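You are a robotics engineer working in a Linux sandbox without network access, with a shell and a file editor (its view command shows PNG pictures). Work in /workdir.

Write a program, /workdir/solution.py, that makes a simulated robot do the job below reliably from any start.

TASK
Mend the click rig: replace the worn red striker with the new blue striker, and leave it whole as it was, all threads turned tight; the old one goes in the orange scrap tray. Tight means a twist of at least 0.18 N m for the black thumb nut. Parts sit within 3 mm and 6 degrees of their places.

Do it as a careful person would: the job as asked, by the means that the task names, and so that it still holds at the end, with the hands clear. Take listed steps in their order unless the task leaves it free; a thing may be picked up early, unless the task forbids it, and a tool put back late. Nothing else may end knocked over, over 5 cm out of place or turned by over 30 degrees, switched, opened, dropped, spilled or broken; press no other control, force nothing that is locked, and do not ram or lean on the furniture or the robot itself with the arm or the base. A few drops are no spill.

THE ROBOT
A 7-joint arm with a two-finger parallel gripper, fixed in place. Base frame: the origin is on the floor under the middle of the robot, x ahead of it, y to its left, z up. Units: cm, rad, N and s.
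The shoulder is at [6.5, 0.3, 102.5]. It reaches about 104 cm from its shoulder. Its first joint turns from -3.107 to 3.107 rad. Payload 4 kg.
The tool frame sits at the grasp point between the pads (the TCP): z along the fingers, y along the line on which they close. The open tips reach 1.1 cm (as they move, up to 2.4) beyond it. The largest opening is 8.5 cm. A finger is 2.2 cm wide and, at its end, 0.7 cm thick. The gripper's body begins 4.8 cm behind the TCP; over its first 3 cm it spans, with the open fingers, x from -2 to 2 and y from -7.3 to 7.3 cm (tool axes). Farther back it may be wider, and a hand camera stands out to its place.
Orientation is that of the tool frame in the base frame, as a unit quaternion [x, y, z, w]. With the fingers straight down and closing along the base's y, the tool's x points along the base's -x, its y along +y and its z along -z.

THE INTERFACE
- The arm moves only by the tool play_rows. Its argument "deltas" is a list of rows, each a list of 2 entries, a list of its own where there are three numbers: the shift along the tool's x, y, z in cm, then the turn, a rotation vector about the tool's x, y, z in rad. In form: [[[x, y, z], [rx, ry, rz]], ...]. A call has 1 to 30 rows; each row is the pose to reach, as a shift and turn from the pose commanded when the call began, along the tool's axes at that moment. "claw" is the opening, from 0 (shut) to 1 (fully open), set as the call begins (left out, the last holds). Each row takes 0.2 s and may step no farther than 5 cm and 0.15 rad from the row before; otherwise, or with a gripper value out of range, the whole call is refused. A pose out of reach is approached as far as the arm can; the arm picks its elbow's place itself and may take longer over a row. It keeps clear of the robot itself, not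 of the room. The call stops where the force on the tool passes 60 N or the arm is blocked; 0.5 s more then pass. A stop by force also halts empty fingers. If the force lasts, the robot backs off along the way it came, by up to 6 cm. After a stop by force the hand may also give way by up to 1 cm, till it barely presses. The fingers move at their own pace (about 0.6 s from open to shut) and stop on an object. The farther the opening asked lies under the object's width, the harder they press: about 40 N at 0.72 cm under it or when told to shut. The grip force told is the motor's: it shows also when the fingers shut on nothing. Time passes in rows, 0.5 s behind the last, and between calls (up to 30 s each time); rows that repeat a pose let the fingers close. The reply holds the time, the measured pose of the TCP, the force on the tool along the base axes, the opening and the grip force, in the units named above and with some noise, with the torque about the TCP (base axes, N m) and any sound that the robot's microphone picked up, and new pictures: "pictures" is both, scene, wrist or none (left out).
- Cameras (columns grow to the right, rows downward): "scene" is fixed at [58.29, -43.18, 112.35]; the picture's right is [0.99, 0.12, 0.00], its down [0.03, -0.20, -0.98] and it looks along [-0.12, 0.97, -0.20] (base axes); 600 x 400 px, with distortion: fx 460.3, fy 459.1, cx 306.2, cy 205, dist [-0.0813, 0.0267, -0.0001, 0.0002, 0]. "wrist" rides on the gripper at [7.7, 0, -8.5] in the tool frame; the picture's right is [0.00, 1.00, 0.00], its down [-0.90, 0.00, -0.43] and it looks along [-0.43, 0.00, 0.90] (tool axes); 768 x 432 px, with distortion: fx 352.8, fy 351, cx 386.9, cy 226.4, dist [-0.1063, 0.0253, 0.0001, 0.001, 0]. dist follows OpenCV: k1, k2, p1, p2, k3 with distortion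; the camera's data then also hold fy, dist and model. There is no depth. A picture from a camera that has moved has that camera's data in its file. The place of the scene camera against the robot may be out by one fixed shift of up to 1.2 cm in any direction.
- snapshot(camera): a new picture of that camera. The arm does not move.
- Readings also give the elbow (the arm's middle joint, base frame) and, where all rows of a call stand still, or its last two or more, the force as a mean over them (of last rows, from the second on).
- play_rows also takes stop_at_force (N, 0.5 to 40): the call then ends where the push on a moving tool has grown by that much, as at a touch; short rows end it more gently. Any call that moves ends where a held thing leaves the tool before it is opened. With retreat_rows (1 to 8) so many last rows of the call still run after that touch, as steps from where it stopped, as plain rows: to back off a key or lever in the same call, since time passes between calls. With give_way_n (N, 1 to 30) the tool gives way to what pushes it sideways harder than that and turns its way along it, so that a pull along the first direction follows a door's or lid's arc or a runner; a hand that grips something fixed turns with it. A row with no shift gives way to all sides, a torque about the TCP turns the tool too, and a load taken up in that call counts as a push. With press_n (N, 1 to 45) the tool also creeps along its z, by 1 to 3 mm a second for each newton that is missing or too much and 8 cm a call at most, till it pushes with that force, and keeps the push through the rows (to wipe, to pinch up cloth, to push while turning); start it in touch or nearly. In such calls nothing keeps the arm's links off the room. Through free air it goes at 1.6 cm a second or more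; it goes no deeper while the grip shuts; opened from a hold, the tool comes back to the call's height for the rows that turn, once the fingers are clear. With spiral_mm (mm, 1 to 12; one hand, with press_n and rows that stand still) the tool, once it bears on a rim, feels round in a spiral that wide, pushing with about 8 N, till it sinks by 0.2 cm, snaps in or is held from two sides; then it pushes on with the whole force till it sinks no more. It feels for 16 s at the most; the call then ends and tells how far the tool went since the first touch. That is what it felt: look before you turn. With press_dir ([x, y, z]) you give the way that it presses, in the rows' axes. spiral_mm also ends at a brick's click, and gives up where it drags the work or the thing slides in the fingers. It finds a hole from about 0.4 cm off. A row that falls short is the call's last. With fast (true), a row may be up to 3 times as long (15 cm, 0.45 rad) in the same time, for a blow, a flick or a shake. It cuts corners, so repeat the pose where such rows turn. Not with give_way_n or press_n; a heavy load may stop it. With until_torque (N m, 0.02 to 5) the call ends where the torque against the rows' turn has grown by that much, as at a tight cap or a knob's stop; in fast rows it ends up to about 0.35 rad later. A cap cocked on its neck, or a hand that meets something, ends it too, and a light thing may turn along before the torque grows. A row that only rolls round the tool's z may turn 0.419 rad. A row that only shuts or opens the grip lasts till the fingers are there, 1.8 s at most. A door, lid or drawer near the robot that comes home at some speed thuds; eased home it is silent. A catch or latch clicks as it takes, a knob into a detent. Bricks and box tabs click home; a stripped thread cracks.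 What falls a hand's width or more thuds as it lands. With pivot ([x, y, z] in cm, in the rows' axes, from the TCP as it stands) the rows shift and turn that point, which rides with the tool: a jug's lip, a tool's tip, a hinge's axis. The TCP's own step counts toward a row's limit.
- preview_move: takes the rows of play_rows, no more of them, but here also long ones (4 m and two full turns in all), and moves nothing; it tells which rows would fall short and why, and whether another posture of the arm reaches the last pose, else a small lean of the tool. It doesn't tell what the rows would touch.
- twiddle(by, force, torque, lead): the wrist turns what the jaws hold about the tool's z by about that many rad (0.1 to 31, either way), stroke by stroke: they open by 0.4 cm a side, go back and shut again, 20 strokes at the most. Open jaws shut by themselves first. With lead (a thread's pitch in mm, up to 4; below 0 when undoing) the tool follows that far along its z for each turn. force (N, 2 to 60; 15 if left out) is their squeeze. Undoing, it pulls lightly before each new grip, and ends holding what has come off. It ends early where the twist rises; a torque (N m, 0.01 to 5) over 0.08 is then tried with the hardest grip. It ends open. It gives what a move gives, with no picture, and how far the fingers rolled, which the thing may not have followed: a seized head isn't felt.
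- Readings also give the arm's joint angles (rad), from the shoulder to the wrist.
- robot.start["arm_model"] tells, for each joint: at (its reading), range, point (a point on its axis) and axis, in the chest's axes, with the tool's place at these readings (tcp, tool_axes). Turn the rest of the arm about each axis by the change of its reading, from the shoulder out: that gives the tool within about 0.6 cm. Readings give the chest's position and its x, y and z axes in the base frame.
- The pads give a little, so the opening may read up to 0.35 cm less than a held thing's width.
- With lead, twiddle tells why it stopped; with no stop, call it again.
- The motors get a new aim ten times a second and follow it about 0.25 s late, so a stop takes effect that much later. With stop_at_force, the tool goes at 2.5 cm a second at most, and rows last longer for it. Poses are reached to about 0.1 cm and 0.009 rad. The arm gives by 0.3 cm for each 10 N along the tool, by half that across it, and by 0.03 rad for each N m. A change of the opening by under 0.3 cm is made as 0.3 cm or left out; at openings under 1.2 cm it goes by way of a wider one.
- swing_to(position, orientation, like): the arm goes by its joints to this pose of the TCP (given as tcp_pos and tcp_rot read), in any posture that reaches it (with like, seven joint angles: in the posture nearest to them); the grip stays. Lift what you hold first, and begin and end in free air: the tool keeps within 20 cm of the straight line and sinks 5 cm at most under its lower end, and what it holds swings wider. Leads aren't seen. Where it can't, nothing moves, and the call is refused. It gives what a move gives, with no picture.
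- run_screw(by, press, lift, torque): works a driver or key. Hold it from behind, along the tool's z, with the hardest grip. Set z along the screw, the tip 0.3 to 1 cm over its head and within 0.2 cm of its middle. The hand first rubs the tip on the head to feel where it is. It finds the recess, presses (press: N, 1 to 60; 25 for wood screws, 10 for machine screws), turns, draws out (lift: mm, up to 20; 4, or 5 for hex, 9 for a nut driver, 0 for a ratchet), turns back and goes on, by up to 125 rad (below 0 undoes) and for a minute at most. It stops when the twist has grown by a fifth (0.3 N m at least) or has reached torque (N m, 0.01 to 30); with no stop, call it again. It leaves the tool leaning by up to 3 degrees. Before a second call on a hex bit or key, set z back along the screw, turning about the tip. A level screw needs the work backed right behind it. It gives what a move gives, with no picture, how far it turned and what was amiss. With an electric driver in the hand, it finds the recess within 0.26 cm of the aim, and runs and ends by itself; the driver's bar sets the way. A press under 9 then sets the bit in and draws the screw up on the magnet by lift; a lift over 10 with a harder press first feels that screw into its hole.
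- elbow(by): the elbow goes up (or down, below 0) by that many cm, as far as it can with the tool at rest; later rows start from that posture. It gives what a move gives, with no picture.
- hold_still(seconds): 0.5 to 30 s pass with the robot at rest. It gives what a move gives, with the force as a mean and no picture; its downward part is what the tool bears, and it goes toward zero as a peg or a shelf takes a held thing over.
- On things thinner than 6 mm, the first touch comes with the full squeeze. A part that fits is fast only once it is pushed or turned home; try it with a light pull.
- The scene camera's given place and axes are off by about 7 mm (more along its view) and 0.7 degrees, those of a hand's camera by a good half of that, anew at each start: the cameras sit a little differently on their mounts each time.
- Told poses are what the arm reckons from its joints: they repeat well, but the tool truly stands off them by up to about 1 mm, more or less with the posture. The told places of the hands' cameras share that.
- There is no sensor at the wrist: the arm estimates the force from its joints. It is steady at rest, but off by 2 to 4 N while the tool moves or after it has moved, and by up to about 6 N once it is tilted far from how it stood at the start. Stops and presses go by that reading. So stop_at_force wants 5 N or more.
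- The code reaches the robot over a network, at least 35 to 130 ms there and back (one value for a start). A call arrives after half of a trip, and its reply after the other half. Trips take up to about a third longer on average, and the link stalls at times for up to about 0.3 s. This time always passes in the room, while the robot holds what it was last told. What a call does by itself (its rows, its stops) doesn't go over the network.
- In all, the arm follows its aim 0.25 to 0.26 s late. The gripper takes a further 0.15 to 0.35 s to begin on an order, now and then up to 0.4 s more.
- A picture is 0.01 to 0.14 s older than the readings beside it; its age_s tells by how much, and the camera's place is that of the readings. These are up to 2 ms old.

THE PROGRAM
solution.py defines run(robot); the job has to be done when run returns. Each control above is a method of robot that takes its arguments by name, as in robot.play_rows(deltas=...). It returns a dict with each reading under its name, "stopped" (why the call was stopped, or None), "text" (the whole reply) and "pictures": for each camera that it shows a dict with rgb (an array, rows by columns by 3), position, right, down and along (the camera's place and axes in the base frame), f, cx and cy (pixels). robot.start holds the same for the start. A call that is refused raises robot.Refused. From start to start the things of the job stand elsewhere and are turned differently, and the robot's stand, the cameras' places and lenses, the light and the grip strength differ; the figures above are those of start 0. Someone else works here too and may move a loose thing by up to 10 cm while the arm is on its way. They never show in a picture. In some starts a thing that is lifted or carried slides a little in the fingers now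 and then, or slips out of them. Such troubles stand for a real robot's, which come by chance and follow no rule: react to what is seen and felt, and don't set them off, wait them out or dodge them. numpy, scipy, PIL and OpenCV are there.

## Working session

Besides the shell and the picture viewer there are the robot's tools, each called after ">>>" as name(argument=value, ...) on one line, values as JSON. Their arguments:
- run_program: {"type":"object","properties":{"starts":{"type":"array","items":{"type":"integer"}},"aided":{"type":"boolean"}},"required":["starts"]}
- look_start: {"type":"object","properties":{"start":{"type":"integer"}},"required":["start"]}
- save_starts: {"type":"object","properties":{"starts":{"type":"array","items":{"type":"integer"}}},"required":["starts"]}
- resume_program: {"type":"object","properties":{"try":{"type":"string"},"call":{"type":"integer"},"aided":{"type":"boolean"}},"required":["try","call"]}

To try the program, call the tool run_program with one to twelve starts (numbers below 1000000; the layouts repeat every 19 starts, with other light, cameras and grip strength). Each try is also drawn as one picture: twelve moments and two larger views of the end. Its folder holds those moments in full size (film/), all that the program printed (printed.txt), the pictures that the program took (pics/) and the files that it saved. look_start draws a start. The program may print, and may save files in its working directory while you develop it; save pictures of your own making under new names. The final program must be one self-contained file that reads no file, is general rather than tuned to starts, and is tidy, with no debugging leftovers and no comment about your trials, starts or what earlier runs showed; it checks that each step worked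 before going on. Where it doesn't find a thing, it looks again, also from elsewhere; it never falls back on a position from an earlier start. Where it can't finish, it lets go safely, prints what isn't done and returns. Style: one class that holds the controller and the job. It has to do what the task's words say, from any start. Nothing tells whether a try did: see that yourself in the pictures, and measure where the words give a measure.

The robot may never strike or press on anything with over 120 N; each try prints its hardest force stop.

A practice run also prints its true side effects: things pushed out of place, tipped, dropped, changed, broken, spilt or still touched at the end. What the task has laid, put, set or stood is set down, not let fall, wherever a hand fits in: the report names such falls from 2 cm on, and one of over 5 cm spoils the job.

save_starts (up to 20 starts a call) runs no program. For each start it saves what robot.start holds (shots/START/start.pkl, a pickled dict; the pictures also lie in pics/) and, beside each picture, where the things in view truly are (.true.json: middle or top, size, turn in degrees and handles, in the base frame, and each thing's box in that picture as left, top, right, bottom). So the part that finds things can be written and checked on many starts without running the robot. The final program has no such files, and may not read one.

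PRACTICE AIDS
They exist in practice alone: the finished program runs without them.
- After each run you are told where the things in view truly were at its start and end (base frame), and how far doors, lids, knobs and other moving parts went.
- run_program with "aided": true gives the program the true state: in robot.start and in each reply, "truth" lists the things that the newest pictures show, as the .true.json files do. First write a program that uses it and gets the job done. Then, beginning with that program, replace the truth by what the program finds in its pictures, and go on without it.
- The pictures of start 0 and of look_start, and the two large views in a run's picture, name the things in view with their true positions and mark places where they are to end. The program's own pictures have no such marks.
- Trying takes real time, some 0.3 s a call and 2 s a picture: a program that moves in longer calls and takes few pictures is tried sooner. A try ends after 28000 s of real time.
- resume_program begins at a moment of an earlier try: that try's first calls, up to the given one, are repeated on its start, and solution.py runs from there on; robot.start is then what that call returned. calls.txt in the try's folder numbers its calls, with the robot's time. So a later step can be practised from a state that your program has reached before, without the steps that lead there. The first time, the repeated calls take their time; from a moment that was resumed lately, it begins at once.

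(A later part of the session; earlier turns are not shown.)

View /workdir/v/m2.png

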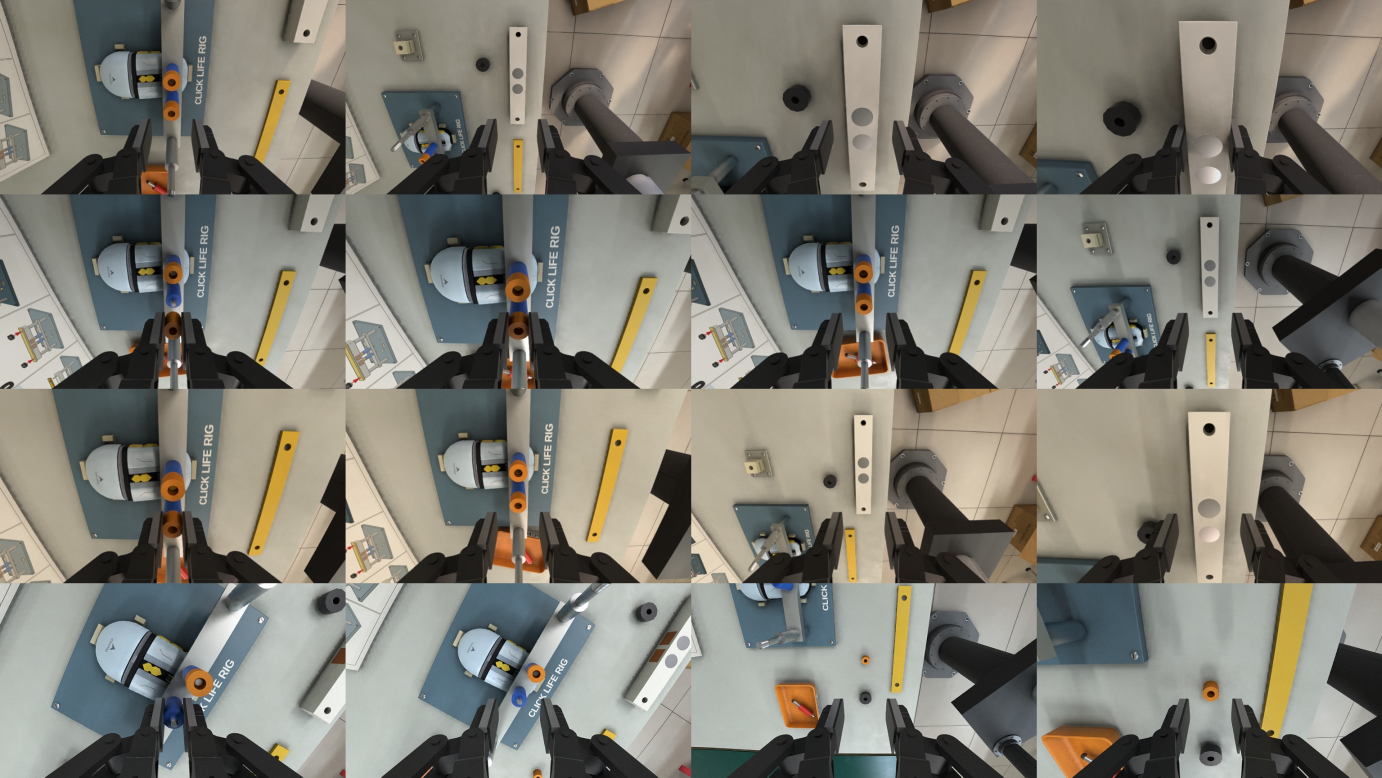

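>>> run_program(starts=[5002,5004,5013])

```text
start 5002: the program ran to its end; ended at 1300 s after 334 calls; force stops 0; side effects: none; picture: runs/055_start5002/film.png
truly, at the start (base frame, cm): new blue striker middle [48.5, 63.0, 79.0], turned 0.0 degrees; blue striker middle [28.1, 59.0, 82.4], turned 0.0 degrees; white coil block middle [26.5, 59.0, 87.7], turned 0.0 degrees; yellow clamp bar middle [26.5, 59.0, 89.3], turned 0.0 degrees; black thumb nut middle [17.7, 59.0, 90.4], turned 0.0 degrees; black thumb nut middle [35.3, 59.0, 90.4], turned 0.0 degrees; worn red striker middle [24.9, 59.0, 82.4], turned 0.0 degrees; orange scrap tray top [0.5, 63.0, 75.4], turned 0.0 degrees; right mouse button middle [24.7, 60.7, 78.9], turned to -0.0 degrees (shut 0.0, open 1.0); left mouse button middle [28.3, 60.7, 78.9], turned to -0.0 degrees (shut 0.0, open 1.0)
truly, at the end (base frame, cm): new blue striker middle [25.0, 59.0, 82.4], turned 15.0 degrees; blue striker middle [28.1, 59.0, 82.4], turned 0.0 degrees; white coil block middle [26.5, 59.0, 87.7], turned 0.0 degrees; yellow clamp bar middle [26.6, 59.0, 89.3], turned 0.0 degrees; black thumb nut middle [17.7, 59.0, 90.4], turned 61.0 degrees; black thumb nut middle [35.3, 59.0, 90.4], turned 28.0 degrees; worn red striker middle [-0.5, 62.5, 76.2], turned 135.0 degrees; orange scrap tray top [0.5, 63.0, 75.4], turned 0.0 degrees; right mouse button middle [24.7, 60.7, 78.9], turned to -0.0 degrees (shut 0.0, open 1.0); left mouse button middle [28.3, 60.7, 78.9], turned to -0.0 degrees (shut 0.0, open 1.0); yellow speed button middle [26.5, 62.4, 79.6], slid to -0.0 (shut 0.0, open 0.1); finished mouse middle [26.5, 63.3, 78.1], turned 0.0 degrees; white palm cover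 middle [26.5, 67.2, 78.6], turned 0.0 degrees; orange scrap tray middle [0.5, 63.0, 76.2], turned 0.0 degrees
truly, parts that move: right mouse button turns from 0 (shut) to 1 (open) degrees: -0 at the start, -0 to -0 on the way, -0 at the end; left mouse button turns from 0 (shut) to 1 (open) degrees: -0 at the start, -0 to -0 on the way, -0 at the end; yellow speed button slides from 0 (shut) to 1 (open) mm: -0 at the start, -0 to -0 on the way, -0 at the end; yellow thumb button slides from 0 (shut) to 1 (open) mm: -0 at the start, -0 to -0 on the way, -0 at the end; scroll wheel turns from 0 (shut) to 360 (open) degrees: -0 at the start, -0 to -0 on the way, -0 at the end
the rig is mended and the worn striker lies in the tray

start 5004: the program ran to its end; ended at 1317 s after 345 calls; force stops 0; side effects: none; picture: runs/055_start5004/film.png
truly, at the start (base frame, cm): new blue striker middle [71.8, 17.3, 79.0], turned -45.0 degrees; blue striker middle [54.5, 28.9, 82.4], turned -45.0 degrees; orange buffer middle [52.3, 31.2, 85.5], turned -45.0 degrees; orange buffer middle [54.5, 28.9, 85.5], turned -45.0 degrees; white coil block middle [53.4, 30.1, 87.7], turned -45.0 degrees; yellow clamp bar middle [53.4, 30.1, 89.3], turned -45.0 degrees; black thumb nut middle [47.2, 36.3, 90.4], turned -45.0 degrees; black thumb nut middle [59.6, 23.8, 90.4], turned -45.0 degrees; worn red striker middle [52.3, 31.2, 82.4], turned -45.0 degrees; orange scrap tray top [37.8, 51.3, 75.4], turned -45.0 degrees; right mouse button middle [53.3, 32.5, 78.9], turned to -0.0 degrees (shut 0.0, open 1.0); scroll wheel middle [54.0, 30.7, 78.6], turned to -0.0 degrees (shut 0.0, open 360.0); left mouse button middle [55.9, 30.0, 78.9], turned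 to -0.0 degrees (shut 0.0, open 1.0); finished mouse middle [56.5, 33.1, 78.1], turned -45.0 degrees; white palm cover middle [59.2, 35.9, 78.6], turned -45.0 degrees
truly, at the end (base frame, cm): new blue striker middle [52.3, 31.2, 82.4], turned -45.0 degrees; blue striker middle [54.5, 28.9, 82.4], turned -45.0 degrees; orange buffer middle [52.3, 31.2, 85.5], turned -45.0 degrees; orange buffer middle [54.5, 28.9, 85.5], turned -45.0 degrees; white coil block middle [53.4, 30.1, 87.7], turned -45.0 degrees; yellow clamp bar middle [53.4, 30.0, 89.3], turned -45.0 degrees; black thumb nut middle [47.2, 36.3, 90.4], turned 44.0 degrees; black thumb nut middle [59.6, 23.8, 90.4], turned -12.0 degrees; worn red striker middle [36.7, 51.5, 76.2], turned 91.0 degrees; orange scrap tray top [37.8, 51.3, 75.4], turned -45.0 degrees; scroll wheel middle [54.0, 30.7, 78.6], turned to -0.0 degrees (shut 0.0, open 360.0); right mouse button middle [53.3, 32.5, 78.9], turned to -0.0 degrees (shut 0.0, open 1.0); left mouse button middle [55.9, 30.0, 78.9], turned to -0.0 degrees (shut 0.0, open 1.0); finished mouse middle [56.5, 33.1, 78.1], turned -45.0 degrees; white palm cover middle [59.2, 35.9, 78.6], turned -45.0 degrees; orange scrap tray middle [37.8, 51.3, 76.2], turned -45.0 degrees
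truly, parts that move: right mouse button turns from 0 (shut) to 1 (open) degrees: -0 at the start, -0 to -0 on the way, -0 at the end; scroll wheel turns from 0 (shut) to 360 (open) degrees: -0 at the start, -0 to -0 on the way, -0 at the end; left mouse button turns from 0 (shut) to 1 (open) degrees: -0 at the start, -0 to -0 on the way, -0 at the end; yellow speed button slides from 0 (shut) to 1 (open) mm: -0 at the start, -0 to -0 on the way, -0 at the end; yellow thumb button slides from 0 (shut) to 1 (open) mm: -0 at the start, -0 to -0 on the way, -0 at the end
trying again: the clamp bar slipped out of the fingers
the rig is mended and the worn striker lies in the tray

start 5013: the program ran to its end; ended at 1281 s after 331 calls; force stops 0; side effects: none; picture: runs/055_start5013/film.png
truly, at the start (base frame, cm): new blue striker middle [20.8, -75.3, 79.0], turned -135.0 degrees; blue striker middle [32.4, -58.1, 82.4], turned -135.0 degrees; orange buffer middle [34.7, -55.8, 85.5], turned -135.0 degrees; orange buffer middle [32.4, -58.1, 85.5], turned -135.0 degrees; white coil block middle [33.6, -56.9, 87.7], turned -135.0 degrees; yellow clamp bar middle [33.6, -56.9, 89.3], turned -135.0 degrees; black thumb nut middle [39.8, -50.7, 90.4], turned -135.0 degrees; black thumb nut middle [27.4, -63.2, 90.4], turned -135.0 degrees; worn red striker middle [34.7, -55.8, 82.4], turned -135.0 degrees; orange scrap tray top [54.8, -41.4, 75.4], turned -135.0 degrees; orange scrap tray middle [54.8, -41.4, 76.2], turned -135.0 degrees
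truly, at the end (base frame, cm): new blue striker middle [34.7, -55.8, 82.4], turned -180.0 degrees; blue striker middle [32.4, -58.1, 82.4], turned -135.0 degrees; orange buffer middle [34.7, -55.8, 85.5], turned -135.0 degrees; orange buffer middle [32.4, -58.1, 85.5], turned -135.0 degrees; white coil block middle [33.6, -57.0, 87.7], turned -135.0 degrees; yellow clamp bar middle [33.5, -56.9, 89.3], turned -135.0 degrees; black thumb nut middle [39.8, -50.7, 90.4], turned -71.0 degrees; black thumb nut middle [27.4, -63.2, 90.4], turned -116.0 degrees; worn red striker middle [54.7, -40.4, 76.2], turned -180.0 degrees; orange scrap tray top [54.8, -41.4, 75.4], turned -135.0 degrees; left mouse button middle [33.5, -59.4, 78.9], turned to -0.0 degrees (shut 0.0, open 1.0); right mouse button middle [36.1, -56.8, 78.9], turned to -0.0 degrees (shut 0.0, open 1.0); finished mouse middle [36.7, -60.0, 78.1], turned -135.0 degrees; white palm cover middle [39.4, -62.7, 78.6], turned -135.0 degrees; orange scrap tray middle [54.8, -41.4, 76.2], turned -135.0 degrees
truly, parts that move: left mouse button turns from 0 (shut) to 1 (open) degrees: -0 at the start, -0 to -0 on the way, -0 at the end; yellow speed button slides from 0 (shut) to 1 (open) mm: -0 at the start, -0 to -0 on the way, -0 at the end; right mouse button turns from 0 (shut) to 1 (open) degrees: -0 at the start, -0 to -0 on the way, -0 at the end; yellow thumb button slides from 0 (shut) to 1 (open) mm: -0 at the start, -0 to -0 on the way, -0 at the end; scroll wheel turns from 0 (shut) to 360 (open) degrees: -0 at the start, -0 to -0 on the way, -0 at the end
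the rig is mended and the worn striker lies in the tray
```

```bash
cd /workdir && cmp solution.py dev/final_049.py && echo identical && python3 -m py_compile solution.py && wc -l solution.py && grep -nE "open\(|truth|pickle|np\.load|imwrite" solution.py; ls runs | tail -5; ls runs/055_start5002/pics | grep png | sed -n '1,400p' | tail -60 | tr '\n' ' '; echo; ls runs/054_start4026/pics | grep png | tail -60 | tr '\n' ' '
```

```text
identical
1556 solution.py
054_start4026
054_start4027
055_start5002
055_start5004
055_start5013
046_wrist.png 050_wrist.png 055_wrist.png 069_wrist.png 070_wrist.png 079_wrist.png 083_wrist.png 098_wrist.png 099_wrist.png 108_wrist.png 112_wrist.png 121_wrist.png 129_wrist.png 134_wrist.png 143_wrist.png 151_wrist.png 155_wrist.png 159_wrist.png 170_wrist.png 171_wrist.png 179_wrist.png 180_wrist.png 184_wrist.png 188_wrist.png 193_wrist.png 198_wrist.png 207_wrist.png 208_wrist.png 211_wrist.png 215_wrist.png 224_wrist.png 228_wrist.png 232_wrist.png 236_wrist.png 240_wrist.png 249_wrist.png 252_wrist.png 255_wrist.png 259_wrist.png 264_wrist.png 268_wrist.png 274_wrist.png 278_wrist.png 281_wrist.png 285_wrist.png 290_wrist.png 294_wrist.png 300_wrist.png 304_wrist.png 307_wrist.png 311_wrist.png 315_wrist.png 325_wrist.png 328_wrist.png 337_wrist.png 341_wrist.png 345_wrist.png 354_wrist.png 357_wrist.png 365_wrist.png 
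057_wrist.png 071_wrist.png 072_wrist.png 081_wrist.png 086_wrist.png 105_wrist.png 110_wrist.png 120_wrist.png 121_wrist.png 130_wrist.png 134_wrist.png 143_wrist.png 152_wrist.png 156_wrist.png 165_wrist.png 174_wrist.png 177_wrist.png 181_wrist.png 192_wrist.png 193_wrist.png 202_wrist.png 203_wrist.png 206_wrist.png 210_wrist.png 215_wrist.png 220_wrist.png 229_wrist.png 230_wrist.png 233_wrist.png 237_wrist.png 246_wrist.png 251_wrist.png 254_wrist.png 258_wrist.png 262_wrist.png 271_wrist.png 274_wrist.png 277_wrist.png 282_wrist.png 286_wrist.png 290_wrist.png 296_wrist.png 300_wrist.png 303_wrist.png 308_wrist.png 312_wrist.png 316_wrist.png 322_wrist.png 326_wrist.png 329_wrist.png 333_wrist.png 337_wrist.png 347_wrist.png 350_wrist.png 359_wrist.png 363_wrist.png 367_wrist.png 376_wrist.png 379_wrist.png 387_wrist.png 
```

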